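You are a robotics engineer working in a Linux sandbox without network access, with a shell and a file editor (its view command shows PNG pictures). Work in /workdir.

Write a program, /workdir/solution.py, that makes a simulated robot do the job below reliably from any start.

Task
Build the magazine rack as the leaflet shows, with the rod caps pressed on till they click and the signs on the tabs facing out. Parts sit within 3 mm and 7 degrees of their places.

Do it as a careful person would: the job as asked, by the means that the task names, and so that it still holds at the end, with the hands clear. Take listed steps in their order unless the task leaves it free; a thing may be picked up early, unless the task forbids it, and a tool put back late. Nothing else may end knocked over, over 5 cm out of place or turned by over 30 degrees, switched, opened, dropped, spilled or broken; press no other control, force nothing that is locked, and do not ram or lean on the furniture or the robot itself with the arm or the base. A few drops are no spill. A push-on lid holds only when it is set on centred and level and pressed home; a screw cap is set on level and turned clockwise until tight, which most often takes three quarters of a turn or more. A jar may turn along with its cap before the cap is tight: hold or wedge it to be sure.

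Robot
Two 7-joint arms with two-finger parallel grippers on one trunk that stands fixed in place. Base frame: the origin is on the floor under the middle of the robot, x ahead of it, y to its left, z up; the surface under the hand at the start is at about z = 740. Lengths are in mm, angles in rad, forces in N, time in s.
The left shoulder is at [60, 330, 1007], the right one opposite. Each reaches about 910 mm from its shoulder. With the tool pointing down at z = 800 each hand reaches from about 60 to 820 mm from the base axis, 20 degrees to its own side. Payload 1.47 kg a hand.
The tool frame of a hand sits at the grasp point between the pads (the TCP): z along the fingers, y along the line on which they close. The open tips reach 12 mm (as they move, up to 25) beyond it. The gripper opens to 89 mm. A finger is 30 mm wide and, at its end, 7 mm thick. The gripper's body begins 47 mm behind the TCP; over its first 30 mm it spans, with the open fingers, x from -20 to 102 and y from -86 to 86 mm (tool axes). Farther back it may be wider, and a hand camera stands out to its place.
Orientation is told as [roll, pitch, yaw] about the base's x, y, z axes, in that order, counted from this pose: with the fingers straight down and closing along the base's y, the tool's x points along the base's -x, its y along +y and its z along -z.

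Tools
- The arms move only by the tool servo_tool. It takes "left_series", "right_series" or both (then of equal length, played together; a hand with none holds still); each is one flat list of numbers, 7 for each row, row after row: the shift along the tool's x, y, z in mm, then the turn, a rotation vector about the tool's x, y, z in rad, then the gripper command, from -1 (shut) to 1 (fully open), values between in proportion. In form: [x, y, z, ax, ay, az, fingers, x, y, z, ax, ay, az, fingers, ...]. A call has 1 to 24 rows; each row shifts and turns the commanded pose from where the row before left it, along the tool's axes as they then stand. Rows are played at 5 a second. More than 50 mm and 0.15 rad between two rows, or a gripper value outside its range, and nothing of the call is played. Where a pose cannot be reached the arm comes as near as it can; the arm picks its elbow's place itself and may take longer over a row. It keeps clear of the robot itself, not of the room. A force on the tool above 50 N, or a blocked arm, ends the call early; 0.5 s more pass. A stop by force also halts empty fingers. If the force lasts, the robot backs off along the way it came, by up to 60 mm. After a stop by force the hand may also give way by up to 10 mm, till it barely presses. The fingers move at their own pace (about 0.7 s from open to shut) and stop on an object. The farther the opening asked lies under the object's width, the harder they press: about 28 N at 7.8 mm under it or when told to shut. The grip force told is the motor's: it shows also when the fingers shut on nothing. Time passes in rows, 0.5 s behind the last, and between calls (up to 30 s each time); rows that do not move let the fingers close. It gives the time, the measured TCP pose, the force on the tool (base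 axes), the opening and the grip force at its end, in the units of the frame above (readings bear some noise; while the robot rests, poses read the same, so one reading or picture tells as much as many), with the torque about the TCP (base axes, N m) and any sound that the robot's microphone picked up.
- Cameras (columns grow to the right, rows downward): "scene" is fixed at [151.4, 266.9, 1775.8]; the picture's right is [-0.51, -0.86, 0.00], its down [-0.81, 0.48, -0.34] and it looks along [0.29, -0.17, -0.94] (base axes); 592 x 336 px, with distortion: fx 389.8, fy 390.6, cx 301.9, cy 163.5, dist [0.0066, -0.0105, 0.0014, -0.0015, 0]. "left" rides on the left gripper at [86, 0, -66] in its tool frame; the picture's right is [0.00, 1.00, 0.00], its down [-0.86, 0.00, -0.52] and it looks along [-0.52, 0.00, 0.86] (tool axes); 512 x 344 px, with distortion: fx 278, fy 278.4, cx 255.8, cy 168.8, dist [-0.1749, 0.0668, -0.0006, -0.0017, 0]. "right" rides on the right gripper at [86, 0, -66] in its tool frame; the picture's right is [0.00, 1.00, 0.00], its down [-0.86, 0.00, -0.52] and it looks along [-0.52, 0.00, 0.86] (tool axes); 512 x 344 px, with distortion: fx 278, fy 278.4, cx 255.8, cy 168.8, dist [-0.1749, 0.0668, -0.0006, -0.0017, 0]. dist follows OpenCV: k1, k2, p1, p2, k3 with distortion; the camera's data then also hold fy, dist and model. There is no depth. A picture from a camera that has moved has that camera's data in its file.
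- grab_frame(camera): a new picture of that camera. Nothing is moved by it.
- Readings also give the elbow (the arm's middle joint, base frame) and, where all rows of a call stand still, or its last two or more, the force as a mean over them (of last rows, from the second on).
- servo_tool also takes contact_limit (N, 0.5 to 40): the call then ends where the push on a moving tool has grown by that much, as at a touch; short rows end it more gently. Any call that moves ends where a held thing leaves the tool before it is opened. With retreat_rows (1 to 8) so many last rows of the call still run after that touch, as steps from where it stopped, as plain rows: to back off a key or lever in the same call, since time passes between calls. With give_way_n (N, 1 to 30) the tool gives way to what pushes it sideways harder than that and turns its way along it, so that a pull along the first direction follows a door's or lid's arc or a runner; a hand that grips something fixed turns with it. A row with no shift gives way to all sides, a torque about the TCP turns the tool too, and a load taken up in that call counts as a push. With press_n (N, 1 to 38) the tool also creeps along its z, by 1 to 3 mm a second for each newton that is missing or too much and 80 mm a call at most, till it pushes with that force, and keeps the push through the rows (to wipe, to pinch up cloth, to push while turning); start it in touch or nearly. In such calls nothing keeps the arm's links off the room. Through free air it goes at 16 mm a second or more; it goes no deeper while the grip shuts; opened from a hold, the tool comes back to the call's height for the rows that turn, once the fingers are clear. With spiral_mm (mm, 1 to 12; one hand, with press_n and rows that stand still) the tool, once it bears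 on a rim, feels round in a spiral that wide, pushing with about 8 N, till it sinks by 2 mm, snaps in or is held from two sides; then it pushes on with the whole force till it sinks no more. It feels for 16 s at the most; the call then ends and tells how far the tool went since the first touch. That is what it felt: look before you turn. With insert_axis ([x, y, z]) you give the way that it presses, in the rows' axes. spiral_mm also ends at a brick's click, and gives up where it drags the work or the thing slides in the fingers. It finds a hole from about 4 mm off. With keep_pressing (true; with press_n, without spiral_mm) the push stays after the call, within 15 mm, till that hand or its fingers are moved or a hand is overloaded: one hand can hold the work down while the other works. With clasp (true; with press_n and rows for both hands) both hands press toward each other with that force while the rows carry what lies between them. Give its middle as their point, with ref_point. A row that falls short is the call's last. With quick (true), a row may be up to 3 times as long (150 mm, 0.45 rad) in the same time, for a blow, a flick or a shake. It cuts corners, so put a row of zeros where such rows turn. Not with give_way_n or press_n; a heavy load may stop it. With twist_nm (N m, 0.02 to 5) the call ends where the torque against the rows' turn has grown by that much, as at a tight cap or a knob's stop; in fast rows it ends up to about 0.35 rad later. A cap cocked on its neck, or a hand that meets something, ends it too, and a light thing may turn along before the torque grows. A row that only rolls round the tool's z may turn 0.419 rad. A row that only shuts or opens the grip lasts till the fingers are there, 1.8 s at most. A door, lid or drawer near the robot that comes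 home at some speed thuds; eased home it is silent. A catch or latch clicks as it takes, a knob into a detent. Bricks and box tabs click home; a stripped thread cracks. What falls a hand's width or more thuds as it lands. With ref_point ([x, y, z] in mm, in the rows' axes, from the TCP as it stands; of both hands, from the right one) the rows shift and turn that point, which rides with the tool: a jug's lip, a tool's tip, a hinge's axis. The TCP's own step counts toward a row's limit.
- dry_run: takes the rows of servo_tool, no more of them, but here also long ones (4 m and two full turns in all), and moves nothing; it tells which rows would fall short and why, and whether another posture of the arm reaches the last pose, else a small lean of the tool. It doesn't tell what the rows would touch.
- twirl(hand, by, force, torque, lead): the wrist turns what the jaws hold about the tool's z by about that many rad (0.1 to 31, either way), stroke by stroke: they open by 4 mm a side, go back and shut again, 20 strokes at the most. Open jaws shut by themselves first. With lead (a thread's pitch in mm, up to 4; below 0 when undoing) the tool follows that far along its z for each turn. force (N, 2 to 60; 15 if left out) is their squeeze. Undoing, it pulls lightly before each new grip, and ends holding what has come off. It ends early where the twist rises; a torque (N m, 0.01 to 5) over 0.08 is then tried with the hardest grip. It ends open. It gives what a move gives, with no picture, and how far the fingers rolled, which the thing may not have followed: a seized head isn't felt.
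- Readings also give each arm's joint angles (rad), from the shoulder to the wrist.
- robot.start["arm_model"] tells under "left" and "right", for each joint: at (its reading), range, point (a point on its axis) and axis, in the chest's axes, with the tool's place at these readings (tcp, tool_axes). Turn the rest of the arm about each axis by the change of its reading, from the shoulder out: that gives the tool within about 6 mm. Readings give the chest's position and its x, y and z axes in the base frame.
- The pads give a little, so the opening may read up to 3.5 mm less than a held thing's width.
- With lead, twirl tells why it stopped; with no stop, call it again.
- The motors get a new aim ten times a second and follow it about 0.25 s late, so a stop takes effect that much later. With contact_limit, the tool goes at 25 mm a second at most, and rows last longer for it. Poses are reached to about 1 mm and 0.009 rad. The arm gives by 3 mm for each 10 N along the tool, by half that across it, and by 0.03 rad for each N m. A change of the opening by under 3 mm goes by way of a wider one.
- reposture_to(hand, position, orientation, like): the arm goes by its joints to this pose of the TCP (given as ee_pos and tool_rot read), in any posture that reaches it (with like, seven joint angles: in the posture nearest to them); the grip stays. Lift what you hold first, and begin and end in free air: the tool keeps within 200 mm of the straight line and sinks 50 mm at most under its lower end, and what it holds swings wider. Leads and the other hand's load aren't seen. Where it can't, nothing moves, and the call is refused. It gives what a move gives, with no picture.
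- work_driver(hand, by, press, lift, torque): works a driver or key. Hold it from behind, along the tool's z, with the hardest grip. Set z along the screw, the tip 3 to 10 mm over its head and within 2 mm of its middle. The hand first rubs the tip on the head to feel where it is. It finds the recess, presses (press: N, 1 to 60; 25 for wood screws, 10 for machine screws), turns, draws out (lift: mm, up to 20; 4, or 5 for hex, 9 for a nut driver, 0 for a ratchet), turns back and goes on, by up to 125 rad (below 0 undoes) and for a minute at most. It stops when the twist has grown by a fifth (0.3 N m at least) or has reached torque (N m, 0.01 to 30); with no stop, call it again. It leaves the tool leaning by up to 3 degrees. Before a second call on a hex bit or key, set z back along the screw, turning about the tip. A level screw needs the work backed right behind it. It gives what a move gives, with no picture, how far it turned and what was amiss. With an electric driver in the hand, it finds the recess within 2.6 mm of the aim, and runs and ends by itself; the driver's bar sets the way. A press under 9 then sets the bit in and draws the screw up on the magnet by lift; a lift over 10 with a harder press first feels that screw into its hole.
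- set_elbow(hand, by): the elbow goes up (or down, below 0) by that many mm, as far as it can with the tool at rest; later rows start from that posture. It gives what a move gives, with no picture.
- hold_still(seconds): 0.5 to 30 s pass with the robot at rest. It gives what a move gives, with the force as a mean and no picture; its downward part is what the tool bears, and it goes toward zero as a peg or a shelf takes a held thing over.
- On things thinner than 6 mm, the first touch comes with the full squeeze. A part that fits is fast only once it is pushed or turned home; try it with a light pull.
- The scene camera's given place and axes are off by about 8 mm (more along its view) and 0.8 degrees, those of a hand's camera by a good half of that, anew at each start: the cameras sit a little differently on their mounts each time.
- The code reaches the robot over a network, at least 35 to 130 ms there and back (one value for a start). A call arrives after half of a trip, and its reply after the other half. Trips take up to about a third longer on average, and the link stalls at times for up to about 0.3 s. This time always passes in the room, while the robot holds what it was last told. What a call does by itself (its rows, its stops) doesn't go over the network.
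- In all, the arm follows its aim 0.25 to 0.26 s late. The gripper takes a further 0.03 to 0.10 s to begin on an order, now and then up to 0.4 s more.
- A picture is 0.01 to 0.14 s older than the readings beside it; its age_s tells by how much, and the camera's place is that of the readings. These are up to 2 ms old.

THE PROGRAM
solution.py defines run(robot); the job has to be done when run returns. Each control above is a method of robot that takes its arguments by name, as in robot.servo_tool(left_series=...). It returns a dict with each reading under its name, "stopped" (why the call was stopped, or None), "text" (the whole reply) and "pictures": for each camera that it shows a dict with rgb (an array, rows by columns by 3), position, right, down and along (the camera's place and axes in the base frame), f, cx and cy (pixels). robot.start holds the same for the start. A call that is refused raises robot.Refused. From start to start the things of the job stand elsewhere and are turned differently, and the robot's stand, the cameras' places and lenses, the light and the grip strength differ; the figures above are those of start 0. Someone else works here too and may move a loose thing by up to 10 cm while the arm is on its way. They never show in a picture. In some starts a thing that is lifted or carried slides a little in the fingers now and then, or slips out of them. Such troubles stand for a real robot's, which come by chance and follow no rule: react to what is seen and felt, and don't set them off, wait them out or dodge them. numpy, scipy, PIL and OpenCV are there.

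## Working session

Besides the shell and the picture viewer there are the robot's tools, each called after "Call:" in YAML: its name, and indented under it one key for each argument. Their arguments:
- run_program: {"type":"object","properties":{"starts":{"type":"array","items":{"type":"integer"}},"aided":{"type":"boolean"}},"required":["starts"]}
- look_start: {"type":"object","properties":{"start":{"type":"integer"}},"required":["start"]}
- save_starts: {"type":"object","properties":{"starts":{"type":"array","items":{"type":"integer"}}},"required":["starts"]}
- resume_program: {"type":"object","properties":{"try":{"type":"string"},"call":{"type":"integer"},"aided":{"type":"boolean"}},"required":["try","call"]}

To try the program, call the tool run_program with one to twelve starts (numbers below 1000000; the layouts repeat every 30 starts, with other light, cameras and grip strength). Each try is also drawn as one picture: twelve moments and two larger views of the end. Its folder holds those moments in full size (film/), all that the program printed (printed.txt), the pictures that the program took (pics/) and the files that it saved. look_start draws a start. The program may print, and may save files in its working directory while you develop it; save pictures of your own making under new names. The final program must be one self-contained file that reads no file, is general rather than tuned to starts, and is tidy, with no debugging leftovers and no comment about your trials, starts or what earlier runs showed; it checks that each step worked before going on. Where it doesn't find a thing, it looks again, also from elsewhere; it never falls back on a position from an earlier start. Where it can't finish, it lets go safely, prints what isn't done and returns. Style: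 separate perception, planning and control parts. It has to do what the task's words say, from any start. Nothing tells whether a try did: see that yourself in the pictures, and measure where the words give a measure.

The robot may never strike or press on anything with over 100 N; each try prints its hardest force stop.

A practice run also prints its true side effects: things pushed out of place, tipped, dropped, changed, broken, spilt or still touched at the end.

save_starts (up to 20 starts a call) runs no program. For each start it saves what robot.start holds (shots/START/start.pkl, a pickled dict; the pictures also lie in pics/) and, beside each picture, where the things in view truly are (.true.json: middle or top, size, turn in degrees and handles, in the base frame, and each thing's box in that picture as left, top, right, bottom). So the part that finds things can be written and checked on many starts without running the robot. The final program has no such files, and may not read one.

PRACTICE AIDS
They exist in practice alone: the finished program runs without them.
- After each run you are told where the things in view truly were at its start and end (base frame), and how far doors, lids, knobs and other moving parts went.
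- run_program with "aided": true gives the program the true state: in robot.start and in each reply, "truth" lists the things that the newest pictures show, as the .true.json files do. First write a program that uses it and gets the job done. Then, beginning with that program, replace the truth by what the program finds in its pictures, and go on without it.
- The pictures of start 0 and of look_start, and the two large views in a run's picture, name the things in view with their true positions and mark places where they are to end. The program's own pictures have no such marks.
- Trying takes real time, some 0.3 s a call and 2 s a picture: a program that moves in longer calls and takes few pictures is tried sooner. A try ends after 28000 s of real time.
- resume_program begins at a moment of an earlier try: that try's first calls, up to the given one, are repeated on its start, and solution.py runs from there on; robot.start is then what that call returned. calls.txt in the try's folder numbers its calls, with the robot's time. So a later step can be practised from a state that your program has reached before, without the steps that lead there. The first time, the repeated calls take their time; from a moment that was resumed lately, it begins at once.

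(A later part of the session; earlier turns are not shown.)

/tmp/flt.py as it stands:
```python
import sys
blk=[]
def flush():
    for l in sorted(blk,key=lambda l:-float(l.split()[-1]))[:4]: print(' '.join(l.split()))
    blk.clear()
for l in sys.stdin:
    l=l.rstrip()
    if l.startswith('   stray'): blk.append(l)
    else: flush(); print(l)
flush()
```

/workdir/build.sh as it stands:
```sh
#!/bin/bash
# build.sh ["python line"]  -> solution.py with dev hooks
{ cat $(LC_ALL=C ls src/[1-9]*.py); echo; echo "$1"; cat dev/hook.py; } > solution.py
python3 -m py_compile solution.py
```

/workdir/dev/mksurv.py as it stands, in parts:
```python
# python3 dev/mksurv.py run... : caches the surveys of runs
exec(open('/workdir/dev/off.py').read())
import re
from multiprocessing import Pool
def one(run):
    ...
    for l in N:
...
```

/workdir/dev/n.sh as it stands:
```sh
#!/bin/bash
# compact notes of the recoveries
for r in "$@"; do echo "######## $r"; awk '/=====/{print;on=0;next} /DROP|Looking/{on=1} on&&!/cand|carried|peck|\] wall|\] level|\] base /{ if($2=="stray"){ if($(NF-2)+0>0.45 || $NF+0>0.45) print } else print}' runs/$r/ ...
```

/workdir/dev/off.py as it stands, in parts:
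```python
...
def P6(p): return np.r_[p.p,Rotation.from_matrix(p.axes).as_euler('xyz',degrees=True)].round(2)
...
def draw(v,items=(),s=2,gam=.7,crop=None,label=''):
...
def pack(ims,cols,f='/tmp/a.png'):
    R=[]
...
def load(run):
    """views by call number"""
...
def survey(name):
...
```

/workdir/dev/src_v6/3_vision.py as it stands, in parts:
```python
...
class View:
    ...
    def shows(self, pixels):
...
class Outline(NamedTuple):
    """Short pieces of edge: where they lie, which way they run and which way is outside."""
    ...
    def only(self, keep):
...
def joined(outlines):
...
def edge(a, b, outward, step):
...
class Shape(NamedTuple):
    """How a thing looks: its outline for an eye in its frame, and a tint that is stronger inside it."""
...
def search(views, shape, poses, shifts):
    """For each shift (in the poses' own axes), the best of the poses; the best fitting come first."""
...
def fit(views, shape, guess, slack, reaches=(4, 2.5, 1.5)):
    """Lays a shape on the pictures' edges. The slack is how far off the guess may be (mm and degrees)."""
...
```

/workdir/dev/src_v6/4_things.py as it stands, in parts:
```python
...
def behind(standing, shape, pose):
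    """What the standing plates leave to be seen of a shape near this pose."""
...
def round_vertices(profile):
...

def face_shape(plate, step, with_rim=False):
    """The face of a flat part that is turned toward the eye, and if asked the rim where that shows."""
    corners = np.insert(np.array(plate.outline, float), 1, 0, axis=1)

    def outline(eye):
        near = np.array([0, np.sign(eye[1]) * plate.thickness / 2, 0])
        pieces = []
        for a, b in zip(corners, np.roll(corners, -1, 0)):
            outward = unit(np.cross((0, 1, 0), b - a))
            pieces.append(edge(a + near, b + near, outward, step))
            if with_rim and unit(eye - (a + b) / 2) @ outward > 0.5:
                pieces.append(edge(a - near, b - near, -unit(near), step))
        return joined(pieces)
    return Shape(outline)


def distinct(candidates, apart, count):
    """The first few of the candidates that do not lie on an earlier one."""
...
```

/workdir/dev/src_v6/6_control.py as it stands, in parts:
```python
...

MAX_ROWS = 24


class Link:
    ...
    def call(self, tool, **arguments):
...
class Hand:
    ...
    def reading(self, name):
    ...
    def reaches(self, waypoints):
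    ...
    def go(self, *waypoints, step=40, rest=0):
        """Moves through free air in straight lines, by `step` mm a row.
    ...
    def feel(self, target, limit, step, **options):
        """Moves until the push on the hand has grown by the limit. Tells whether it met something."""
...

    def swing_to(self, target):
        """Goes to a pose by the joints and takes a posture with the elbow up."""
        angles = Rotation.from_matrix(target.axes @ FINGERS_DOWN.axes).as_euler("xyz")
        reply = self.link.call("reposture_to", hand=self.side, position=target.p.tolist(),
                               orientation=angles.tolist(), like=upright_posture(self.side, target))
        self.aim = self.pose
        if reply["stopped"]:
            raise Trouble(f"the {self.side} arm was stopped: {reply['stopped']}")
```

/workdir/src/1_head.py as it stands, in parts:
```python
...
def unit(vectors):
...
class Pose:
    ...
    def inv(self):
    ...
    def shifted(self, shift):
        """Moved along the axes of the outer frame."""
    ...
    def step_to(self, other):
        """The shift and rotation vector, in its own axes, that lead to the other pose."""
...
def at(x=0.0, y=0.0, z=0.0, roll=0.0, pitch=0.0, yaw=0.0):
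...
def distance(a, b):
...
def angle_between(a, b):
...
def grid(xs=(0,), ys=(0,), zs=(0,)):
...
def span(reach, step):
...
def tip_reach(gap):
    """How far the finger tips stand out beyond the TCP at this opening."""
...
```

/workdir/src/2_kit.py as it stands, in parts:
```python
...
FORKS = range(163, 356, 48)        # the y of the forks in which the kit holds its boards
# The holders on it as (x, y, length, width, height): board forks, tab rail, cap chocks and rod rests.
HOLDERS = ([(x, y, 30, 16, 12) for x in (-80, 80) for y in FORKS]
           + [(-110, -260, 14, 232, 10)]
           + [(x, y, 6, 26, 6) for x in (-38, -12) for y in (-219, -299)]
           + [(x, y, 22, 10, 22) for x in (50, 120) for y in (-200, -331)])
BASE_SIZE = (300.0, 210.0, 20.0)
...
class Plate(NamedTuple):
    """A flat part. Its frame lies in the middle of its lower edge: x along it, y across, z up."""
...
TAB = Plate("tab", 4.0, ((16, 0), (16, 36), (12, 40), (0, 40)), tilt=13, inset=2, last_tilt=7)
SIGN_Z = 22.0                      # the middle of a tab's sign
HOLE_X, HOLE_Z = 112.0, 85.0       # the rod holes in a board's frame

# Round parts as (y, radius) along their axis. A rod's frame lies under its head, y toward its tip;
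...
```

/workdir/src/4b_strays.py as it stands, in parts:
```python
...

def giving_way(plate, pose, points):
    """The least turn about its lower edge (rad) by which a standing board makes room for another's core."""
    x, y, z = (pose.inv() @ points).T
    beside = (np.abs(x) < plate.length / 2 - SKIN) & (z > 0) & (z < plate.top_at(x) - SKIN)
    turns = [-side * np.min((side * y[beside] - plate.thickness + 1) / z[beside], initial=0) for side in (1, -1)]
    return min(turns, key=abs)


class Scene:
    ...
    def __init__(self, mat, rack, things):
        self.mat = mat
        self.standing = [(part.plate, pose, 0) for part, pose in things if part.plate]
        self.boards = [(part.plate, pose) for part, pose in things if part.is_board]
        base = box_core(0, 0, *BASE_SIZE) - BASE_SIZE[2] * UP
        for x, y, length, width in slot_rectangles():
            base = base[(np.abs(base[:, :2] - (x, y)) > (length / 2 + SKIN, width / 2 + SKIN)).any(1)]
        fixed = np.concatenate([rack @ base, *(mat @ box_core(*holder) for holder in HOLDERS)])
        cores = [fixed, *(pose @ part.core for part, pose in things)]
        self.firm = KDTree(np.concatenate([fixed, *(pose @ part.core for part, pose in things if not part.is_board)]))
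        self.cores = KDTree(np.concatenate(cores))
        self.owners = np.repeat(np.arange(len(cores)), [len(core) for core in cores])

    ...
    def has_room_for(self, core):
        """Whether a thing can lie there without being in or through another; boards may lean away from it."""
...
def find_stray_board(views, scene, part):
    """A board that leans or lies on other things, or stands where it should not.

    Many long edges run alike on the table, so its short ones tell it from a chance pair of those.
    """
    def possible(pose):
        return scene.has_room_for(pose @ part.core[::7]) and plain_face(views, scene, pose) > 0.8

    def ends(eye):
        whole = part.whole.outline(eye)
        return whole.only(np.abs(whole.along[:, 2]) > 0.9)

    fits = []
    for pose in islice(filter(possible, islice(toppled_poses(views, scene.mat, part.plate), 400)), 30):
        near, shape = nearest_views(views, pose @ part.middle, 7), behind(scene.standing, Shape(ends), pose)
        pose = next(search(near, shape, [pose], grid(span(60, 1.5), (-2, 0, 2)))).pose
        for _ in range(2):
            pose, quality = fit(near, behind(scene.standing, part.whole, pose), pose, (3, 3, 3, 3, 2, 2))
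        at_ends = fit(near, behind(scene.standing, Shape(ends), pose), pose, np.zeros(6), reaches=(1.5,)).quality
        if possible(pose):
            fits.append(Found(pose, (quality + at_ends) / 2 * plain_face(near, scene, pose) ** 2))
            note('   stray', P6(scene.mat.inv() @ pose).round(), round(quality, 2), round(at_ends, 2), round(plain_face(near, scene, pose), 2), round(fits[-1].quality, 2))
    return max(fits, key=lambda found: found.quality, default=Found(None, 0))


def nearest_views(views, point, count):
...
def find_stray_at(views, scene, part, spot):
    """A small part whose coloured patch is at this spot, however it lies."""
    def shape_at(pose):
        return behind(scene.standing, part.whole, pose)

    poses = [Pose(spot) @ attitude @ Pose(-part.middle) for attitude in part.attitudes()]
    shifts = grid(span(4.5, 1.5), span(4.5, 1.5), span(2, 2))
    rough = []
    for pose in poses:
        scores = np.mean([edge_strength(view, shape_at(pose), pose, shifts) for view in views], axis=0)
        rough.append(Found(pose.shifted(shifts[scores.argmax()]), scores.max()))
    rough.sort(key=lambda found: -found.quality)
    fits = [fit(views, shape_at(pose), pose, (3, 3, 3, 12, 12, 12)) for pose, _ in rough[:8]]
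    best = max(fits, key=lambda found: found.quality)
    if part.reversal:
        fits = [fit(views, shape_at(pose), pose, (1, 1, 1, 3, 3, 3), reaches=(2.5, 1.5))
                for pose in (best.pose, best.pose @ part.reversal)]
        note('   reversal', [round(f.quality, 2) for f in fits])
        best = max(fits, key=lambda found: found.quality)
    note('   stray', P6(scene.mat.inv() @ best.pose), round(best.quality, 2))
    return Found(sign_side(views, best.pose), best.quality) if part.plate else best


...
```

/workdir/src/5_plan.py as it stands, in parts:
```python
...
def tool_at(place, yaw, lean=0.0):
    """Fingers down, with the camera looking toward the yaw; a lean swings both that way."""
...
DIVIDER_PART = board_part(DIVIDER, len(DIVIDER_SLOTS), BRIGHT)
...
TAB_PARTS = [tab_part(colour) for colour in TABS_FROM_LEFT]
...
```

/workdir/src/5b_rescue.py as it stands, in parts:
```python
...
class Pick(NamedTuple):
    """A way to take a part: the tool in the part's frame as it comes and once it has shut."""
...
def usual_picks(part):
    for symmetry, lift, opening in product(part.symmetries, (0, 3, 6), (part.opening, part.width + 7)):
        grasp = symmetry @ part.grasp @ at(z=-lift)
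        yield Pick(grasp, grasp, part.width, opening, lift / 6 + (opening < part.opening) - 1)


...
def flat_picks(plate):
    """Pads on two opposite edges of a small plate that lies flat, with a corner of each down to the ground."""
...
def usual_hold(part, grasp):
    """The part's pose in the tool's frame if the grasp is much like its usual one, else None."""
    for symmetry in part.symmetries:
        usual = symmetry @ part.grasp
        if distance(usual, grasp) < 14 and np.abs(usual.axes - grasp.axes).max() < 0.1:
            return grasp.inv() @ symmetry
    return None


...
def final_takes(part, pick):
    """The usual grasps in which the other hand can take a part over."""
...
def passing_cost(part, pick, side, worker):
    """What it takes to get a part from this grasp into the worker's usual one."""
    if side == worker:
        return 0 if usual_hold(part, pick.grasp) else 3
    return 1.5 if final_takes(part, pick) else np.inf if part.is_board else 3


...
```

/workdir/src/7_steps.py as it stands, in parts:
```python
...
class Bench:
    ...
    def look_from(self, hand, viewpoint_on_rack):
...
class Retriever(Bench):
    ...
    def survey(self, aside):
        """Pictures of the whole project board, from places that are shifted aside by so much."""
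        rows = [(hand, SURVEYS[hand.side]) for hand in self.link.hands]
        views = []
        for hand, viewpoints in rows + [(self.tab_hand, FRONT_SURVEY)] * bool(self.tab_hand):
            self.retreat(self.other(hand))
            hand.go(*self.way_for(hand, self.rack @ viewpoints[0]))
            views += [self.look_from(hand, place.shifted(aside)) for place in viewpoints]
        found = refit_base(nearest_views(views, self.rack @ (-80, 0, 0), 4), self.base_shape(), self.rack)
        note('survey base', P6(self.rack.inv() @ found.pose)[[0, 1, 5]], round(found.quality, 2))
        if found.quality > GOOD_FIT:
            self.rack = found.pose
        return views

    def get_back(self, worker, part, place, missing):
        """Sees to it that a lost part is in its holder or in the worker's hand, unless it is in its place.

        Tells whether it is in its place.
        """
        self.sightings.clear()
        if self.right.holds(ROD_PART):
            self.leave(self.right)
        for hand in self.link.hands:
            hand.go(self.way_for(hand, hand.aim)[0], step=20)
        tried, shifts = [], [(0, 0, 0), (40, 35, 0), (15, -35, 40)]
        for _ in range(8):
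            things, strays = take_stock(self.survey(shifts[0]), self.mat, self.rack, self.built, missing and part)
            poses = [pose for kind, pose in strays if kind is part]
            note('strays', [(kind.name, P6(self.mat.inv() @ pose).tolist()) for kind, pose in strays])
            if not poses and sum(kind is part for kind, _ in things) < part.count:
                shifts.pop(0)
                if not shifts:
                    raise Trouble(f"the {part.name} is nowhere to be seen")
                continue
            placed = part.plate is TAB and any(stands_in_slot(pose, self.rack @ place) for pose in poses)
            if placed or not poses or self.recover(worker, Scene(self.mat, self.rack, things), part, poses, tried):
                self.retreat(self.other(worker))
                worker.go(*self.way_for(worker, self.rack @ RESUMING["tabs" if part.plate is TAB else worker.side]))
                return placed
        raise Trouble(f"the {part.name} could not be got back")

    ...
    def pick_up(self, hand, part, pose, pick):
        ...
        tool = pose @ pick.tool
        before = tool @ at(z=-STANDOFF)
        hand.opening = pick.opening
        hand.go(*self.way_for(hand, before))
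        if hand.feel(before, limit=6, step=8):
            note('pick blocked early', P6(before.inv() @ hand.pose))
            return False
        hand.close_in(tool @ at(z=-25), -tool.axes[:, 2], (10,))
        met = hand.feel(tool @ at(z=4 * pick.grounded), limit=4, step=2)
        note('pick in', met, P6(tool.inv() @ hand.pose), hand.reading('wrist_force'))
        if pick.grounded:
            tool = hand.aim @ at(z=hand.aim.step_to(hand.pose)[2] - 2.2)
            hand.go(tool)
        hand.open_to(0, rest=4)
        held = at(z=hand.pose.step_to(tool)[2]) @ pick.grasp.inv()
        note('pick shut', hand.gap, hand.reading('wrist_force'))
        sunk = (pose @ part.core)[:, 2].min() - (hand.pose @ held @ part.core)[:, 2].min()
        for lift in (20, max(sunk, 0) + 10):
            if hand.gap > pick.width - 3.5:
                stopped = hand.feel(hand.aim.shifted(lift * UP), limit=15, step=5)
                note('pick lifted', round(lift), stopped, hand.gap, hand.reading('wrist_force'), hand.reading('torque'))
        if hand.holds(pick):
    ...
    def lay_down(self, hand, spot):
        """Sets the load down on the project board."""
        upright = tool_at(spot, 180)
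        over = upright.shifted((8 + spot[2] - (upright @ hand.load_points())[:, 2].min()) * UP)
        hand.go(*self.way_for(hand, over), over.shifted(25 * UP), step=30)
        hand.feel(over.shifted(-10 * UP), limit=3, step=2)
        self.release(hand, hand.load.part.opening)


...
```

```bash
cd /workdir; sed -i 's/!\/cand|carried/!\/ fork | option |\\] close |\\] grip |\\] held |\\] pressed |cand|carried/' dev/n.sh; W=170 dev/n.sh 033_start{0,2,3,4} | grep -v "=====" | head -120
```

```text
######## 033_start0
[173] DROP green tab [328.13 81.52 807.03 -0.15 0.28 90.17]
[176] Looking again, since the green tab has left the fingers
[220] survey base [-0.06 0.07 0.04] 0.93
[220] reversal [np.float64(0.85), np.float64(0.8)]
[220] stray [-137.56 -78.1 21.48 -0.03 -0.18 90.41] 0.85
[220] sign 0.1
[220] strays [('green tab', [-137.56, -78.1, 21.48, -0.03, -0.18, 90.41])]
[221] pick right after 0 grasp [ -0. 7. 43. 0. -13. -90.] open 48 axis [ 0.23 0. -0.97] at [-144. -78. 64.]
[226] pick in False [ 0.24 0.39 0.52 0.12 -0.08 -0.17] [-0.3, 0.4, 0.0]
[227] pick shut 32.5 [-1.3, 0.5, 0.5]
[228] pick lifted 20 False 32.5 [-0.4, 0.2, -0.8] [-0.01, 0.0, 0.01]
[229] pick lifted 10 False 32.5 [0.4, -0.2, 0.3] [-0.03, 0.01, 0.02]
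[269] DROP pink tab [330.98 184.34 783.96 0.23 -12.89 89.79]
[272] Looking again, since the pink tab has left the fingers
[316] survey base [-0.36 0.28 0.04] 0.9
[316] reversal [np.float64(0.7), np.float64(0.65)]
[316] stray [-133.51 26.33 17.82 -0.98 -22.85 89.67] 0.7
[316] sign 0.075
[316] strays [('pink tab', [-133.51, 26.33, 17.82, -0.98, -22.85, 89.67])]
[317] pick right after 0 grasp [ -0. 7. 43. 0. -13. -90.] open 48 axis [ 0.24 0.38 -0.89] at [-141. 10. 57.]
[322] pick in False [-0.38 0.33 0.02 0.09 0.17 -0.14] [-0.2, 0.0, 0.4]
[323] pick shut 32.0 [-0.5, -0.5, 0.1]
[324] pick lifted 20 False 32.0 [0.6, 0.0, 0.5] [-0.02, -0.01, 0.02]
[325] pick lifted 10 False 32.0 [0.4, 0.1, 0.3] [-0.03, -0.04, -0.02]
[360] DROP yellow tab [ 356.1 -194.91 773.94 -0.1 0. 89.2 ]
[363] Looking again, since the yellow tab has left the fingers
[407] survey base [-0.3 -0.01 0.08] 0.96
[407] strays []
[419] DROP yellow tab [ 354.73 -190.37 805.52 0.4 -0. 90.23]
[422] Looking again, since the yellow tab has left the fingers
[466] survey base [ 0.02 0.16 -0.02] 0.96
[466] reversal [np.float64(0.98), np.float64(0.88)]
[466] stray [-101.42 -350.7 12.51 105.03 -1.54 90.1 ] 0.98
[466] sign 0.075
[466] strays [('yellow tab', [-101.42, -350.7, 12.51, 105.03, -1.54, 90.1])]
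[468] pick right after 1 grasp [ 0. 23. 20. -90. 90. 0.] open 45 axis [-0.26 0.02 -0.97] at [ -76. -351. 30.]
[473] pick in False [ 0.29 -0.14 2.73 0.13 -0.01 -0.07] [-0.6, 1.4, 1.7]
[475] pick shut 0.2 [-0.2, -1.4, 4.7]
[518] survey base [ 0.07 -0.18 0.02] 0.97
[518] reversal [np.float64(0.98), np.float64(0.88)]
[518] stray [-103.59 -336.37 13.04 105.54 -2.3 92.43] 0.98
[518] sign 0.077
[518] strays [('yellow tab', [-103.59, -336.37, 13.04, 105.54, -2.3, 92.43])]
[520] pick right after 1 grasp [ 0. 23. 20. -90. 90. 0.] open 45 axis [-0.27 0.03 -0.96] at [ -78. -336. 30.]
[525] pick in False [ 0.23 -0.48 2.65 0.01 -0.07 -0.14] [-0.7, -0.4, 2.8]
[527] pick shut 0.0 [0.8, -1.0, 4.3]
[570] survey base [-0.16 0.09 0.03] 0.99
[570] reversal [np.float64(0.98), np.float64(0.87)]
[570] stray [-105.53 -325.51 13.41 106.22 -2.27 91.68] 0.98
[570] sign 0.077
[570] strays [('yellow tab', [-105.53, -325.51, 13.41, 106.22, -2.27, 91.68])]
[572] pick right after 1 grasp [ 0. 23. 20. -90. 90. 0.] open 45 axis [-0.28 0.03 -0.96] at [ -80. -325. 30.]
[577] pick in True [-0.49 0.26 2.91 -0.04 0.38 0.02] [-0.4, 0.4, 0.3]
[579] pick shut 0.1 [0.5, 0.0, 0.2]
[622] survey base [ 0.4 0.1 -0.05] 0.97
[622] reversal [np.float64(0.99), np.float64(0.87)]
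[622] stray [-105.99 -306.64 13.36 106.68 -1.22 89.08] 0.99
[622] sign 0.076
[622] strays [('yellow tab', [-105.99, -306.64, 13.36, 106.68, -1.22, 89.08])]
[624] pick right after 1 grasp [ 0. 23. 20. -90. 90. 0.] open 45 axis [-0.29 0.02 -0.96] at [ -80. -307. 30.]
[629] pick in True [-0.39 0.47 2.93 -0.06 0.04 -0.04] [0.6, 0.4, 0.0]
[631] pick shut 32.2 [-1.0, -0.9, 2.7]
[632] pick lifted 20 False 32.2 [-0.3, 0.1, -0.4] [0.0, -0.01, 0.01]
[633] pick lifted 10 False 32.2 [0.4, -0.3, -0.6] [-0.02, -0.03, -0.03]
[676] Stopped at: yellow tab, since the right hand did not get through: out of reach.
######## 033_start2
[182] DROP green tab [328.59 -40.13 804.89 0.1 0.17 89.96]
[185] Looking again, since the green tab has left the fingers
[228] survey base [-0.1 0. 0.08] 0.99
[228] strays []
[244] DROP green tab [330.29 174.75 774.62 -0.22 -13. 89.87]
[247] Looking again, since the green tab has left the fingers
[290] survey base [-0.04 0.17 0.08] 0.94
[290] reversal [np.float64(0.55), np.float64(0.5)]
[290] stray [-120.84 63.37 11.27 20.48 0.92 -90.86] 0.55
[290] sign 0.07
[290] strays [('green tab', [-120.84, 63.37, 11.27, 20.48, 0.92, -90.86])]
[290] beyond 0
[290] Stopped at: green tab, since the green tab lies where the fingers cannot get at it.
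######## 033_start3
[177] DROP green tab [330.5 125.4 773.57 0.05 -13.24 90.12]
[180] Looking again, since the green tab has left the fingers
[223] survey base [-0.55 0.09 -0.01] 0.93
[223] reversal [np.float64(0.85), np.float64(0.91)]
[223] stray [-134.43 63.49 17.63 19.74 -0.59 90.14] 0.91
[223] sign 0.102
[223] strays [('green tab', [-134.43, 63.49, 17.63, 19.74, -0.59, 90.14])]
[224] pick left after 0 grasp [ 0. 23. 20. -90. 90. 0.] open 45 axis [ 0.94 0.01 -0.34] at [-150. 63. 44.]
[230] pick in False [-0.42 -0.64 3.61 0.07 0.06 0.17] [1.0, 0.8, 0.1]
[232] pick shut 31.9 [-0.2, -0.5, 0.6]
[233] pick lifted 20 False 31.9 [-0.3, -0.1, 0.2] [0.0, 0.0, 0.04]
[234] pick lifted 11 False 31.9 [0.3, 0.0, -0.1] [0.01, 0.02, -0.02]
[282] survey base [ 0.14 -0.05 -0.02] 0.98
[282] reversal [np.float64(0.97), np.float64(0.81)]
[282] stray [ -89.49 -264.68 4.03 93.86 0.1 89.92] 0.97
[282] sign 0.049
[282] strays [('green tab', [-89.49, -264.68, 4.03, 93.86, 0.1, 89.92])]
[283] pick right after 0 grasp [ 0. 23. 20. -90. 90. 0.] open 45 axis [-0.07 -0. -1. ] at [ -68. -265. 26.]
[289] pick in True [-0.3 0.6 1.14 -0.14 0.14 -0.2 ] [-1.2, -0.3, 2.0]
[291] pick shut 31.9 [0.0, -0.3, 0.3]
[292] pick lifted 20 False 31.9 [-0.1, -0.9, 0.0] [0.01, -0.03, 0.0]
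[293] pick lifted 10 False 31.9 [-0.1, 0.1, -0.4] [-0.02, 0.03, -0.01]
[297] Looking again, since the green tab has left the fingers
[341] survey base [-0.15 0.05 0. ] 0.98
[341] reversal [np.float64(0.98), np.float64(0.89)]
[341] stray [ -91.56 -324.65 4.06 93.82 -1.57 95.07] 0.98
[341] sign 0.057
[341] strays [('green tab', [-91.56, -324.65, 4.06, 93.82, -1.57, 95.07])]
[342] pick right after 0 grasp [ 0. 23. 20. -90. 90. 0.] open 45 axis [-0.07 0.02 -1. ] at [ -70. -323. 26.]
[348] pick in True [-0.22 0.22 0.87 -0.12 -0.07 0.24] [-0.8, 0.0, 0.9]
[350] pick shut 0.2 [1.0, -0.4, 0.7]
[394] survey base [ 0.23 -0.18 -0.02] 0.96
[394] reversal [np.float64(0.99), np.float64(0.87)]
[394] stray [ -92.86 -316.1 4.71 94.03 -0.11 91.34] 0.99
[394] sign 0.056
[394] strays [('green tab', [-92.86, -316.1, 4.71, 94.03, -0.11, 91.34])]
[395] pick right after 0 grasp [ 0. 23. 10. -90. 90. 0.] open 45 axis [-0.07 0. -1. ] at [ -81. -316. 27.]
[401] pick in True [-1.17 -0.44 2.73 0.01 -0.27 0.02] [-0.3, -0.3, 0.7]
[403] pick shut 32.1 [0.5, -0.5, -0.6]
```

```bash
cd /workdir; python3 dev/mksurv.py 033_start{0,2,3,4} | cut -c1-400; python3 dev/ts.py -v '033_start4*' | grep -v fork | python3 /tmp/flt.py; awk '$1>=674' runs/033_start0/trace.txt | cut -c1-260 | head -4; awk '$1>=294 && $1<=297' runs/033_start3/trace.txt | cut -c1-250;  tail -5 runs/033_start3/trace.txt | cut -c1-250
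```

```text
033_start0_220 green tab 18; 033_start0_316 pink tab 18; 033_start0_407 yellow tab 18; 033_start0_466 yellow tab 18; 033_start0_518 yellow tab 18; 033_start0_570 yellow tab 18; 033_start0_622 yellow tab 18
033_start2_228 green tab 18; 033_start2_290 green tab 18
033_start3_223 green tab 18; 033_start3_282 green tab 18; 033_start3_341 green tab 18; 033_start3_394 green tab 18
033_start4_102 divider 2 11; 033_start4_128 divider 2 11; 033_start4_154 divider 2 11
033_start4_102 divider 2 28s lack 1
stray [ 24. -24. 23. 90. 0. -0.] 0.6 0.28 1.0 0.44
stray [ 24. -24. 23. 90. 0. -0.] 0.59 0.3 1.0 0.44
stray [ 9. -147. 24. -73. -0. -0.] 0.48 0.27 1.0 0.37
stray [ 21. -147. 23. -81. -0. -0.] 0.47 0.25 1.0 0.36
   lacking divider 1
033_start4_128 divider 2 28s lack 1
stray [ 11. -147. 23. -78. 0. -0.] 0.48 0.32 1.0 0.4
stray [ 24. -23. 36. 96. -0. -0.] 0.51 0.28 1.0 0.39
stray [ 12. -147. 23. -65. -0. -0.] 0.47 0.29 0.99 0.37
stray [ 24. -147. 23. -84. -0. -0.] 0.48 0.21 1.0 0.34
   lacking divider 1
033_start4_154 divider 2 21s lack 1
stray [ 24. -149. 23. -90. 0. -0.] 0.61 0.32 1.0 0.47
stray [-23. -24. 23. 90. 0. -0.] 0.54 0.25 0.98 0.38
stray [ 23. -147. 23. -80. -0. -0.] 0.47 0.26 1.0 0.37
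stray [ 8. -147. 23. -67. -0. -0.] 0.43 0.23 1.0 0.33
   lacking divider 1
674 servo  t1033.9 r n4 [310.7, 90.2, 988.9] [ 0.1 13.1  0.2] F[-0.5, -0.6, 0.1] T[0.01, -0.04, -0.02] g88.7 e1272 stops so far: 1, the hardest at 50 N
675 grab_ {'camera': 'right'}
676 servo  t1035.6 r n4 [309.6, 120.5, 989.3] [ 0.  13.2  0. ] F[-0.4, 0.3, -0.7] T[-0.01, -0.03, -0.05] g88.7 e1209 right hand out of reach, approached as far as the arm can: row 1 (row 1: joint 1 at its end (1 is at the shoulder); short by 5.0 mm and 0.0 rad
677 servo  t1036.4 l n1 [399.5, 598.2, 1079.8] [ -0.2   0.1 179.9] F[-0.3, -0.6, -0.6] T[0.01, -0.02, -0.01] g88.9 e1269 stops so far: 1, the hardest at 50 N
294 servo  t487.1 r n20 [396.3, -274.7, 805.1] [   0.1    0.1 -179.8] F[0.8, 0.5, 0.0] T[-0.01, 0.02, 0.01] g31.9 e1302
295 servo {'contact_limit': 3} t489.4 r n18 [396.0, -274.8, 793.0] [   0.1    0.2 -179.8] F[-0.2, -0.4, -0.1] T[0.02, -0.01, -0.01] g0.0 e1304 stopped in row 9 (right hand): the held thing left the tool; the commanded pose is now the measured one
296 servo  t491.0 r n2 [395.9, -274.8, 792.9] [   0.1    0.1 -179.8] F[0.5, 0.3, 0.4] T[0.02, -0.01, 0.02] g44.7 e1304
297 servo  t492.1 r n2 [395.9, -274.8, 792.9] [   0.1    0.1 -179.8] F[0.0, 0.0, 0.2] T[0.0, 0.01, 0.01] g44.7 e1304
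439 servo  t745.7 l n3 [310.7, -281.1, 988.0] [ 0.1 13.1  1.5] F[0.1, 0.5, -0.2] T[-0.01, -0.02, -0.02] g88.7 e1114
440 grab_ {'camera': 'left'}
441 servo  t746.8 l n4 [311.4, -257.1, 990.1] [ 0.3 13.   1.5] F[-0.4, 0.4, -0.8] T[0.0, -0.02, -0.01] g88.7 e1050 left hand out of reach, approached as far as the arm can: row 1 (row 1: joint 4 at its end (1 is at the shoulder); short by 8.0 mm and 
442 servo  t747.7 l n1 [311.6, -257.2, 990.2] [ 0.5 13.   1.5] F[0.5, 0.1, -1.2] T[0.0, 0.03, 0.01] g88.7 e1051
443 servo  t748.5 r n1 [449.5, -600.4, 1079.3] [ 0.  -0.2 89.9] F[0.6, 0.5, 0.4] T[-0.05, -0.03, 0.0] g88.7 e1302
```

```bash
cd /workdir; cat > /tmp/t4.py <<'EOF'
exec(open('/workdir/dev/off.py').read())
vs,mat,rack,built,step=survey('033_start4_102')
true=mat@at(11,-86-62.5,23,-90,0,0)
P=mat@at(11,-86,23,yaw=3)@at(y=-62.5,roll=-90); P2=mat@at(11,-86,23,yaw=3)@at(y=62.5,roll=90)
near=nearest_views(vs,P@DIVIDER_PART.middle,7)
for p in (P,P2):
    f=fit(near,DIVIDER_PART.whole,p,(3,3,3,3,2,2)); print(P6(mat.inv()@f.pose),f.quality)
pack([draw(v,s=1,gam=1) for v in near[:2]],2)
EOF
python3 /tmp/t4.py; awk '$1>=634 && $1<=640' runs/033_start0/trace.txt | cut -c1-330; awk '$1>=404 && $1<=410' runs/033_start3/trace.txt | cut -c1-250; grep -n "DROP\|held\|Looking" runs/033_start4/notes.txt | tail -4;  awk '$1>=72 && $1<=76' runs/033_start4/trace.txt | cut -c1-250
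```

```text
[  11.15 -148.7    23.54  -90.24   -0.02   -0.23] 0.7379421221864951
[ 11.75 -23.72  23.05  89.75   0.03  -0.24] 0.782608695652174
634 servo  t977.6 r n20 [394.7, -94.9, 804.7] [ -0.3   0.  180. ] F[0.0, -0.2, 0.2] T[0.0, -0.01, 0.0] g32.2 e1252 stops so far: 1, the hardest at 50 N
635 servo {'contact_limit': 3} t981.6 r n18 [394.7, -95.1, 776.4] [ -0.3   0.  180. ] F[0.2, 0.6, 1.2] T[-0.05, 0.05, -0.02] g32.2 e1245 stops so far: 1, the hardest at 50 N stopped in row 17 (right hand): the force on the tool changed by as much as was asked; the commanded pose now lies on the row's line, as far along as the to
636 servo  t983.4 r n4 [394.6, -94.8, 776.4] [  0.   -0.2 180. ] F[0.5, 0.5, -0.3] T[0.02, 0.0, 0.0] g36.0 e1244 stops so far: 1, the hardest at 50 N
637 servo  t984.6 r n2 [394.6, -94.8, 776.4] [  0.   -0.2 180. ] F[0.1, -0.1, -0.4] T[0.03, 0.0, 0.02] g44.8 e1244 stops so far: 1, the hardest at 50 N
638 servo  t986.1 r n4 [394.2, -95.5, 811.9] [  0.   -0.2 180. ] F[-0.2, 0.0, 1.0] T[-0.02, -0.01, 0.03] g44.8 e1255 stops so far: 1, the hardest at 50 N
639 servo  t991.4 r n20 [449.8, -598.1, 1079.7] [ 0.1 -0.2 90. ] F[0.0, 1.0, 0.5] T[-0.01, 0.01, -0.02] g44.8 e1301 stops so far: 1, the hardest at 50 N
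640 servo  t993.6 l n8 [384.7, 580.6, 1068.0] [  0.1  31.1 179.8] F[0.2, 0.4, 0.2] T[0.01, -0.01, -0.01] g88.9 e1200 stops so far: 1, the hardest at 50 N
404 servo {'contact_limit': 15} t683.9 r n4 [383.5, -255.6, 795.9] [  -0.1   -4.3 -178.6] F[0.3, -0.8, -0.6] T[0.01, -0.05, 0.04] g32.1 e1300
405 servo {'contact_limit': 15} t685.1 r n3 [383.1, -256.0, 806.8] [  -0.1   -4.2 -178.6] F[0.5, -0.4, 0.3] T[-0.01, 0.01, -0.02] g32.1 e1303
406 servo  t689.8 r n20 [393.0, -204.9, 806.1] [   0.1    0.2 -180. ] F[-0.5, 0.0, -0.3] T[0.03, -0.01, -0.02] g32.1 e1301
407 servo {'contact_limit': 3} t693.8 r n18 [394.4, -204.9, 776.5] [   0.2    0.2 -179.9] F[0.9, 0.5, -0.6] T[0.01, 0.03, 0.01] g32.1 e1298 stopped in row 17 (right hand): the force on the tool changed by as much as was asked; the commanded pose now 
408 servo  t695.4 r n4 [394.4, -204.9, 776.4] [   0.2    0.2 -179.9] F[-0.6, 0.3, -0.3] T[-0.02, -0.01, 0.03] g36.1 e1298
409 servo  t696.7 r n2 [394.4, -204.9, 776.5] [   0.2    0.2 -179.9] F[0.1, 0.7, -0.1] T[0.0, -0.01, 0.0] g44.5 e1298
410 servo  t698.1 r n4 [394.0, -205.1, 811.0] [   0.2    0.3 -179.9] F[0.4, 0.6, 0.1] T[0.01, -0.02, 0.01] g44.5 e1303
13:[42] held [ 0.9   0.16  0.93 -0.42  0.09 -0.07] 0.93
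27:[71] held [ 0.78  0.17  1.52 -0.42  0.05 -0.02] 0.84
28:[74] Looking again, since the divider has left the fingers
72 servo  t106.2 l n7 [476.4, 10.9, 921.6] [  -0.1   -0.1 -179.9] F[-0.8, 0.0, -0.5] T[0.02, 0.01, 0.0] g0.0 e1280 heard: thud stopped in row 7 (left hand): the held thing left the tool; the commanded pose is now the measured one
73 servo  t107.6 l n2 [476.4, 10.9, 921.6] [  -0.1   -0.1 -179.9] F[0.0, 0.2, -0.5] T[0.02, 0.01, -0.03] g22.0 e1280
74 servo  t108.6 l n2 [476.4, 10.9, 921.5] [  -0.1   -0.1 -179.9] F[-0.2, 0.2, 0.2] T[0.03, -0.01, 0.01] g22.0 e1280
75 servo  t109.7 l n3 [476.1, 11.0, 966.5] [  -0.1   -0.1 -179.9] F[-0.1, -0.8, -0.2] T[0.02, 0.01, 0.01] g22.0 e1286
76 servo  t110.5 r n1 [476.4, -178.0, 1123.9] [  0.2 -18.7  89.8] F[-0.2, 0.1, 0.7] T[0.03, 0.03, 0.01] g88.6 e1307
```

View /tmp/a.png

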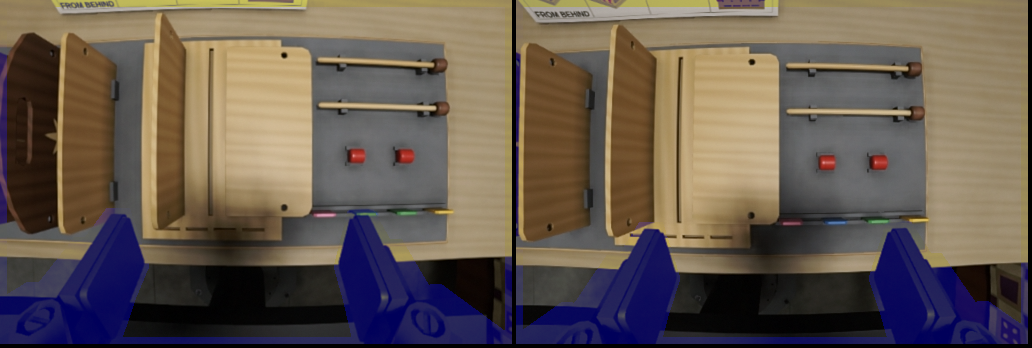

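```bash
cd /workdir; cat > /tmp/t4.py <<'EOF'
exec(open('/workdir/dev/off.py').read())
vs,mat,rack,built,step=survey('033_start4_102')
P=mat@at(11.75,-23.72,23.05,89.75,0,-.24); near=nearest_views(vs,P@DIVIDER_PART.middle,7)
for r in (3.5,4,4.25,4.5,5,5.5):
  for z in (85,):
    t=np.linspace(0,2*np.pi,12,endpoint=False); out=np.c_[np.cos(t),0*t,np.sin(t)]
    O=joined([Outline((x,3,z)+r*out,np.cross(out,(0,1,0)),-out) for x in (-112,112)])
    print(r,z,round(fit(near,Shape(lambda e:O),P,np.zeros(6),reaches=(1.5,)).quality,2),end=' | ')
print()
part=TAB_PARTS[0]
for (face,turn,corner,lean,flip),pk in zip(product((0,180),(0,90,180,270),(-6,5,15),(0,15,30),(0,180)),flat_picks(TAB)):
    T=final_takes(part,pk)
    if T: print(face,turn,corner,lean,flip,P6(pk.grasp)[:3],pk.grasp.axes[:,2],pk.grasp.axes[:,0],round(angle_between(pk.grasp.axes[:,2],T[0].grasp.axes[:,2])))
EOF
python3 /tmp/t4.py 2>&1 | grep -v -i gimbal
```

```text
3.5 85 1.0 | 4 85 1.0 | 4.25 85 1.0 | 4.5 85 1.0 | 5 85 1.0 | 5.5 85 1.0 | 
0 180 -6 0 0 [ 0.  23.4 -1. ] [ 0. -1. -0.] [ 0.  0. -1.] 77
180 180 -6 0 0 [ -0.  -23.4  -1. ] [ 0.  1. -0.] [-0. -0. -1.] 103
180 180 -6 0 180 [ -0.  -23.4  -1. ] [ 0.  1. -0.] [0. 0. 1.] 103
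180 180 -6 15 0 [ -0.   -26.44   5.93] [ 0.    0.97 -0.26] [-0.   -0.26 -0.97] 88
180 180 -6 15 180 [ -0.   -26.44   5.93] [ 0.    0.97 -0.26] [0.   0.26 0.97] 88
```

```bash
cd /workdir; python3 - <<'EOF'
def sub(f,a,b,n=1):
    s=open(f).read(); assert s.count(a)>=1,(f,a); open(f,'w').write(s.replace(a,b))
sub('src/2_kit.py','HOLE_X, HOLE_Z = 112.0, 85.0       # the rod holes in a board\'s frame','HOLE_X, HOLE_Z = 112.0, 85.0       # the rod holes in a board\'s frame\nHOLE_RADIUS = 4.5')
sub('src/2_kit.py','''           + [(-110, -260, 14, 232, 10)]
''','''           + [TAB_RAIL]
''')
sub('src/2_kit.py','# The holders on it as (x, y, length, width, height): board forks, tab rail, cap chocks and rod rests.\n','# The holders on it as (x, y, length, width, height): tab rail, board forks, cap chocks and rod rests.\nTAB_RAIL = (-110, -260, 14, 232, 10)\n')
sub('src/4_things.py','''def face_shape(plate, step, with_rim=False):
    """The face of a flat part that is turned toward the eye, and if asked the rim where that shows."""
    corners = np.insert(np.array(plate.outline, float), 1, 0, axis=1)
''','''def face_shape(plate, step, whole=False):
    """The face of a board that is turned toward the eye; if whole, with its holes and the rim where that shows."""
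    corners = np.insert(np.array(plate.outline, float), 1, 0, axis=1)
    spokes = unit(round_vertices([(0, 1)]))[::2]
''')
sub('src/4_things.py','''            if with_rim and unit(eye - (a + b) / 2) @ outward > 0.5:
                pieces.append(edge(a - near, b - near, -unit(near), step))
''','''            if whole and unit(eye - (a + b) / 2) @ outward > 0.5:
                pieces.append(edge(a - near, b - near, -unit(near), step))
        for x in (-HOLE_X, HOLE_X) if whole and abs(unit(eye)[1]) > 0.5 else ():
            pieces.append(Outline(near + (x, 0, HOLE_Z) + HOLE_RADIUS * spokes, np.cross(spokes, (0, 1, 0)), -spokes))
''')
f='src/4b_strays.py'
sub(f,'''def giving_way''','''def screen(x, y, length, width, height):
    """A box as a plate that hides things, with its pose."""
    return Plate("box", width, ((length / 2 - 2, 0), (length / 2 - 2, height - 2), (0, height - 2))), at(x, y)


def giving_way''')
sub(f,'''        self.standing = [(part.plate, pose, 0) for part, pose in things if part.plate]
''','''        self.standing = [(part.plate, pose, 0) for part, pose in things if part.plate]
        for frame, box in ((rack @ at(z=-BASE_SIZE[2]), (0, 0, *BASE_SIZE)), (mat, TAB_RAIL)):
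            plate, pose = screen(*box)
            self.standing.append((plate, frame @ pose, 0))
''')
sub(f,'''        return whole.only(np.abs(whole.along[:, 2]) > 0.9)''','''        return whole.only(np.abs(whole.along[:, 2]) > 0.55)''')
sub(f,'''        pose = next(search(near, shape, [pose], grid(span(60, 1.5), (-2, 0, 2)))).pose
        for _ in range(2):
            pose, quality = fit(near, behind(scene.standing, part.whole, pose), pose, (3, 3, 3, 3, 2, 2))
        at_ends = fit(near, behind(scene.standing, Shape(ends), pose), pose, np.zeros(6), reaches=(1.5,)).quality
''','''        shifted = distinct(search(near, shape, [pose], grid(span(60, 1.5), (-2, 0, 2))), (5, 9, 9), 3)
        pose = max((settled(near, rough.pose) for rough in shifted), key=lambda found: found.quality).pose
        pose, quality = settled(near, pose)
        at_ends = fit(near, behind(scene.standing, Shape(ends), pose), pose, np.zeros(6), reaches=(1.5,)).quality
''')
sub(f,'''    fits = []
    for pose in islice(filter(possible''','''    def settled(near, pose):
        return fit(near, behind(scene.standing, part.whole, pose), pose, (3, 3, 3, 3, 2, 2))

    fits = []
    for pose in islice(filter(possible''')
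sub(f,"400)), 30):","400)), 16):")
sub(f,'''    best = max(fits, key=lambda found: found.quality)
    if part.reversal:''','''    best = max(fits, key=lambda found: found.quality * scene.has_room_for(found.pose @ part.core))
    if part.reversal:''')
f='src/5b_rescue.py'
sub(f,'''    for symmetry, lift, opening in product(part.symmetries, (0, 3, 6), (part.opening, part.width + 7)):
        grasp = symmetry @ part.grasp @ at(z=-lift)
        yield Pick(grasp, grasp, part.width, opening, lift / 6 + (opening < part.opening) - 1)
''','''    """The usual grasp, also higher up or less open. A tab may be taken from farther in front."""
    swivels = product((0, 8, 16), (0, 4)) if part.plate is TAB else [(0, 0)]
    for symmetry, lift, opening, (swivel, aside) in product(part.symmetries, (0, 3, 6),
                                                            (part.opening, part.width + 7), swivels):
        grasp = symmetry @ part.grasp @ at(aside, 0, tip_reach(0), pitch=-swivel) @ at(z=-tip_reach(0) - lift)
        yield Pick(grasp, grasp, part.width, opening, (lift + swivel + aside) / 6 + (opening < part.opening) - 1)
''')
sub(f,'''        if distance(usual, grasp) < 14 and np.abs(usual.axes - grasp.axes).max() < 0.1:''','''        step = usual.step_to(grasp)
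        if distance(usual, grasp) < 16 and (np.abs(step[3:]) < (0.1, 0.3 if part.plate is TAB else 0.1, 0.1)).all():''')
sub(f,'''    if side == worker:
        return 0 if usual_hold(part, pick.grasp) else 3
    return 1.5 if final_takes(part, pick) else np.inf if part.is_board else 3
''','''    if side == worker:
        return 0 if usual_hold(part, pick.grasp) else 3 if part.is_board else 9
    return 1.5 if final_takes(part, pick) else np.inf if part.is_board else 9
''')
f='src/6_control.py'
sub(f,'''    def swing_to(self, target):''','''    def raise_elbow(self):
        if self.reading("elbow")[2] < LOW_ELBOW:
            self.link.call("set_elbow", hand=self.side, by=200)

    def swing_to(self, target):''')
sub(f,"MAX_ROWS = 24\n","MAX_ROWS = 24\nLOW_ELBOW = 1180.0\n")
f='src/7_steps.py'
sub(f,'''            views += [self.look_from(hand, place.shifted(aside)) for place in viewpoints]
''','''            for place in viewpoints:
                hand.raise_elbow()
                if hand.reaches([self.rack @ place.shifted(aside)]):
                    views.append(self.look_from(hand, place.shifted(aside)))
''')
sub(f,'''                return placed
''','''                worker.raise_elbow()
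                return placed
''')
sub(f,"met = hand.feel(tool @ at(z=4 * pick.grounded), limit=4, step=2)","met = hand.feel(tool @ at(z=5 * pick.grounded), limit=4, step=2)")
sub(f,'''        if pick.grounded:
            tool = hand.aim @ at(z=hand.aim.step_to(hand.pose)[2] - 2.2)
            hand.go(tool)
''','''        if pick.grounded and met:
            hand.go(hand.aim @ at(z=hand.aim.step_to(hand.pose)[2] - 0.8))
''')
sub(f,'''        """Sets the load down on the project board."""
        upright = tool_at(spot, 180)
''','''        """Sets the load down on the project board, with its top toward the robot as far as the wrist allows."""
        upright = min((tool_at(spot, yaw) for yaw in (180, 135, 225, 100, 260)),
                      key=lambda tool: round((tool @ hand.load.held).axes[0, 2], 1))
''')
EOF
python3 - <<'EOF' 2>&1 | grep -v -i gimbal
exec(open('/workdir/dev/off.py').read())
part=TAB_PARTS[0]
for pk in list(usual_picks(part))[:6]: print(pk.grasp@(0,0,25), pk.grasp.axes[:,2], usual_hold(part,pk.grasp) is not None)
EOF
python3 dev/ts.py -p '033_start4_102' '033_start2_290' 033_start3_{223,282} 033_start0_{466,316} 2>&1 | grep -v -i "gimbal\|return list"| sed 's/  */ /g'
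```

```text
[ 0.    1.01 18.37] [ 0.   -0.22 -0.97] True
[ 0.    4.9  17.47] [ 0.   -0.22 -0.97] True
[ 0.    1.01 18.37] [ 0.   -0.36 -0.93] True
[ 0.    4.9  17.47] [ 0.   -0.36 -0.93] True
[ 0.    1.01 18.37] [ 0.   -0.48 -0.87] True
[ 0.    4.9  17.47] [ 0.   -0.48 -0.87] True
033_start4_102 divider 2 28s lack 0 div[12, -24, 23, 90, 0, 0]
 3.9 left grasp [ 0. 0. 130. 0. 0. 180.] open 29 axis [ 0. 0.79 -0.62] at [ 11. -148. 34.] 3.2s
 4.5 left grasp [ 0. 0. 130. 0. 0. 180.] open 39 axis [ 0. 0.64 -0.77] at [ 11. -141. 36.] 3.3s
 4.5 left grasp [ 0. 0. 130. 0. 0. 0.] open 39 axis [ 0. 0.64 -0.77] at [ 11. -141. 36.] 6.2s
 4.3 left grasp [ 0. 0. 138. 0. 0. 0.] open 34 axis [ 0. 0.79 -0.62] at [ 11. -155. 37.] 6.7s
033_start2_290 green tab 11s lack 0 gre[-133, 63, 10, -1, -1, 90]
 -1.0 left grasp [ -0. 7. 43. 0. -13. -90.] open 48 axis [ 0.25 0.01 -0.97] at [-141. 63. 53.] 0.1s
 1.7 left grasp [ -0. 13. 40. 0. -29. -90.] open 48 axis [ 0.5 0.01 -0.86] at [-147. 63. 50.] 0.5s
033_start3_223 green tab 10s lack 0 gre[-134, 63, 18, 20, 0, 90]
 2.3 left grasp [ -0. 17. 39. 0. -29. -90.] open 48 axis [ 0.16 0.01 -0.99] at [-137. 63. 60.] 0.4s
 0.0 left grasp [ 0. 23. 20. -90. 90. 0.] open 45 axis [ 0.94 0.01 -0.34] at [-150. 63. 44.] 0.5s
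 1.5 left grasp [-0. 26. 27. -0. 75. 90.] open 45 axis [ 0.82 0.01 -0.57] at [-150. 63. 52.] 0.5s
 1.5 right grasp [ -0. 26. 27. 0. -75. -90.] open 45 axis [ 0.82 0.01 -0.57] at [-150. 63. 52.] 0.5s
033_start3_282 green tab 11s lack 0 gre[-90, -265, 4, 94, 0, 90]
 0.0 right grasp [ 0. 23. 20. -90. 90. 0.] open 45 axis [-0.06 0.01 -1. ] at [ -68. -265. 26.] 2.5s
 0.0 left grasp [ 0. 23. 20. -90. -90. 0.] open 45 axis [-0.06 0.01 -1. ] at [ -68. -265. 26.] 2.5s
 0.0 left grasp [ 0. 23. 20. -90. -0. 0.] open 53 axis [-0.06 0.01 -1. ] at [ -68. -265. 25.] 2.5s
 0.0 right grasp [ 0. 23. 20. 90. 0. 180.] open 53 axis [-0.06 0.01 -1. ] at [ -68. -265. 25.] 2.5s
033_start0_466 yellow tab 12s lack 0 yel[-102, -351, 12, 105, -2, 90]
 0.5 left grasp [ 0. 23. -1. -90. -90. 0.] open 45 axis [-0.25 0.04 -0.97] at [ -97. -352. 35.] 1.6s
 0.0 right grasp [ 0. 23. 20. -90. 90. 0.] open 45 axis [-0.25 0.04 -0.97] at [ -76. -352. 30.] 2.3s
 0.0 left grasp [ 0. 23. 20. -90. -0. 0.] open 53 axis [-0.25 0.04 -0.97] at [ -76. -351. 29.] 2.3s
 0.0 right grasp [ 0. 23. 20. 90. 0. 180.] open 53 axis [-0.25 0.04 -0.97] at [ -76. -351. 29.] 2.3s
033_start0_316 pink tab 28s lack 0 pin[-134, 26, 18, -1, -23, 90]
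 -1.0 right grasp [ -0. 7. 43. 0. -13. -90.] open 48 axis [ 0.24 0.38 -0.89] at [-141. 10. 57.] 0.1s
 2.2 right grasp [ -0. 15. 43. 0. -29. -90.] open 48 axis [ 0.5 0.34 -0.8 ] at [-149. 10. 57.] 0.4s
```

```bash
cd /workdir; ./build.sh "import warnings; warnings.filterwarnings('ignore','Gimbal'); ONLY=('base','green','pink'); DROP=dict(parts=('tab',),p=0.9,rows=(4,14),seed=2)"
```

```text
(no output)
```

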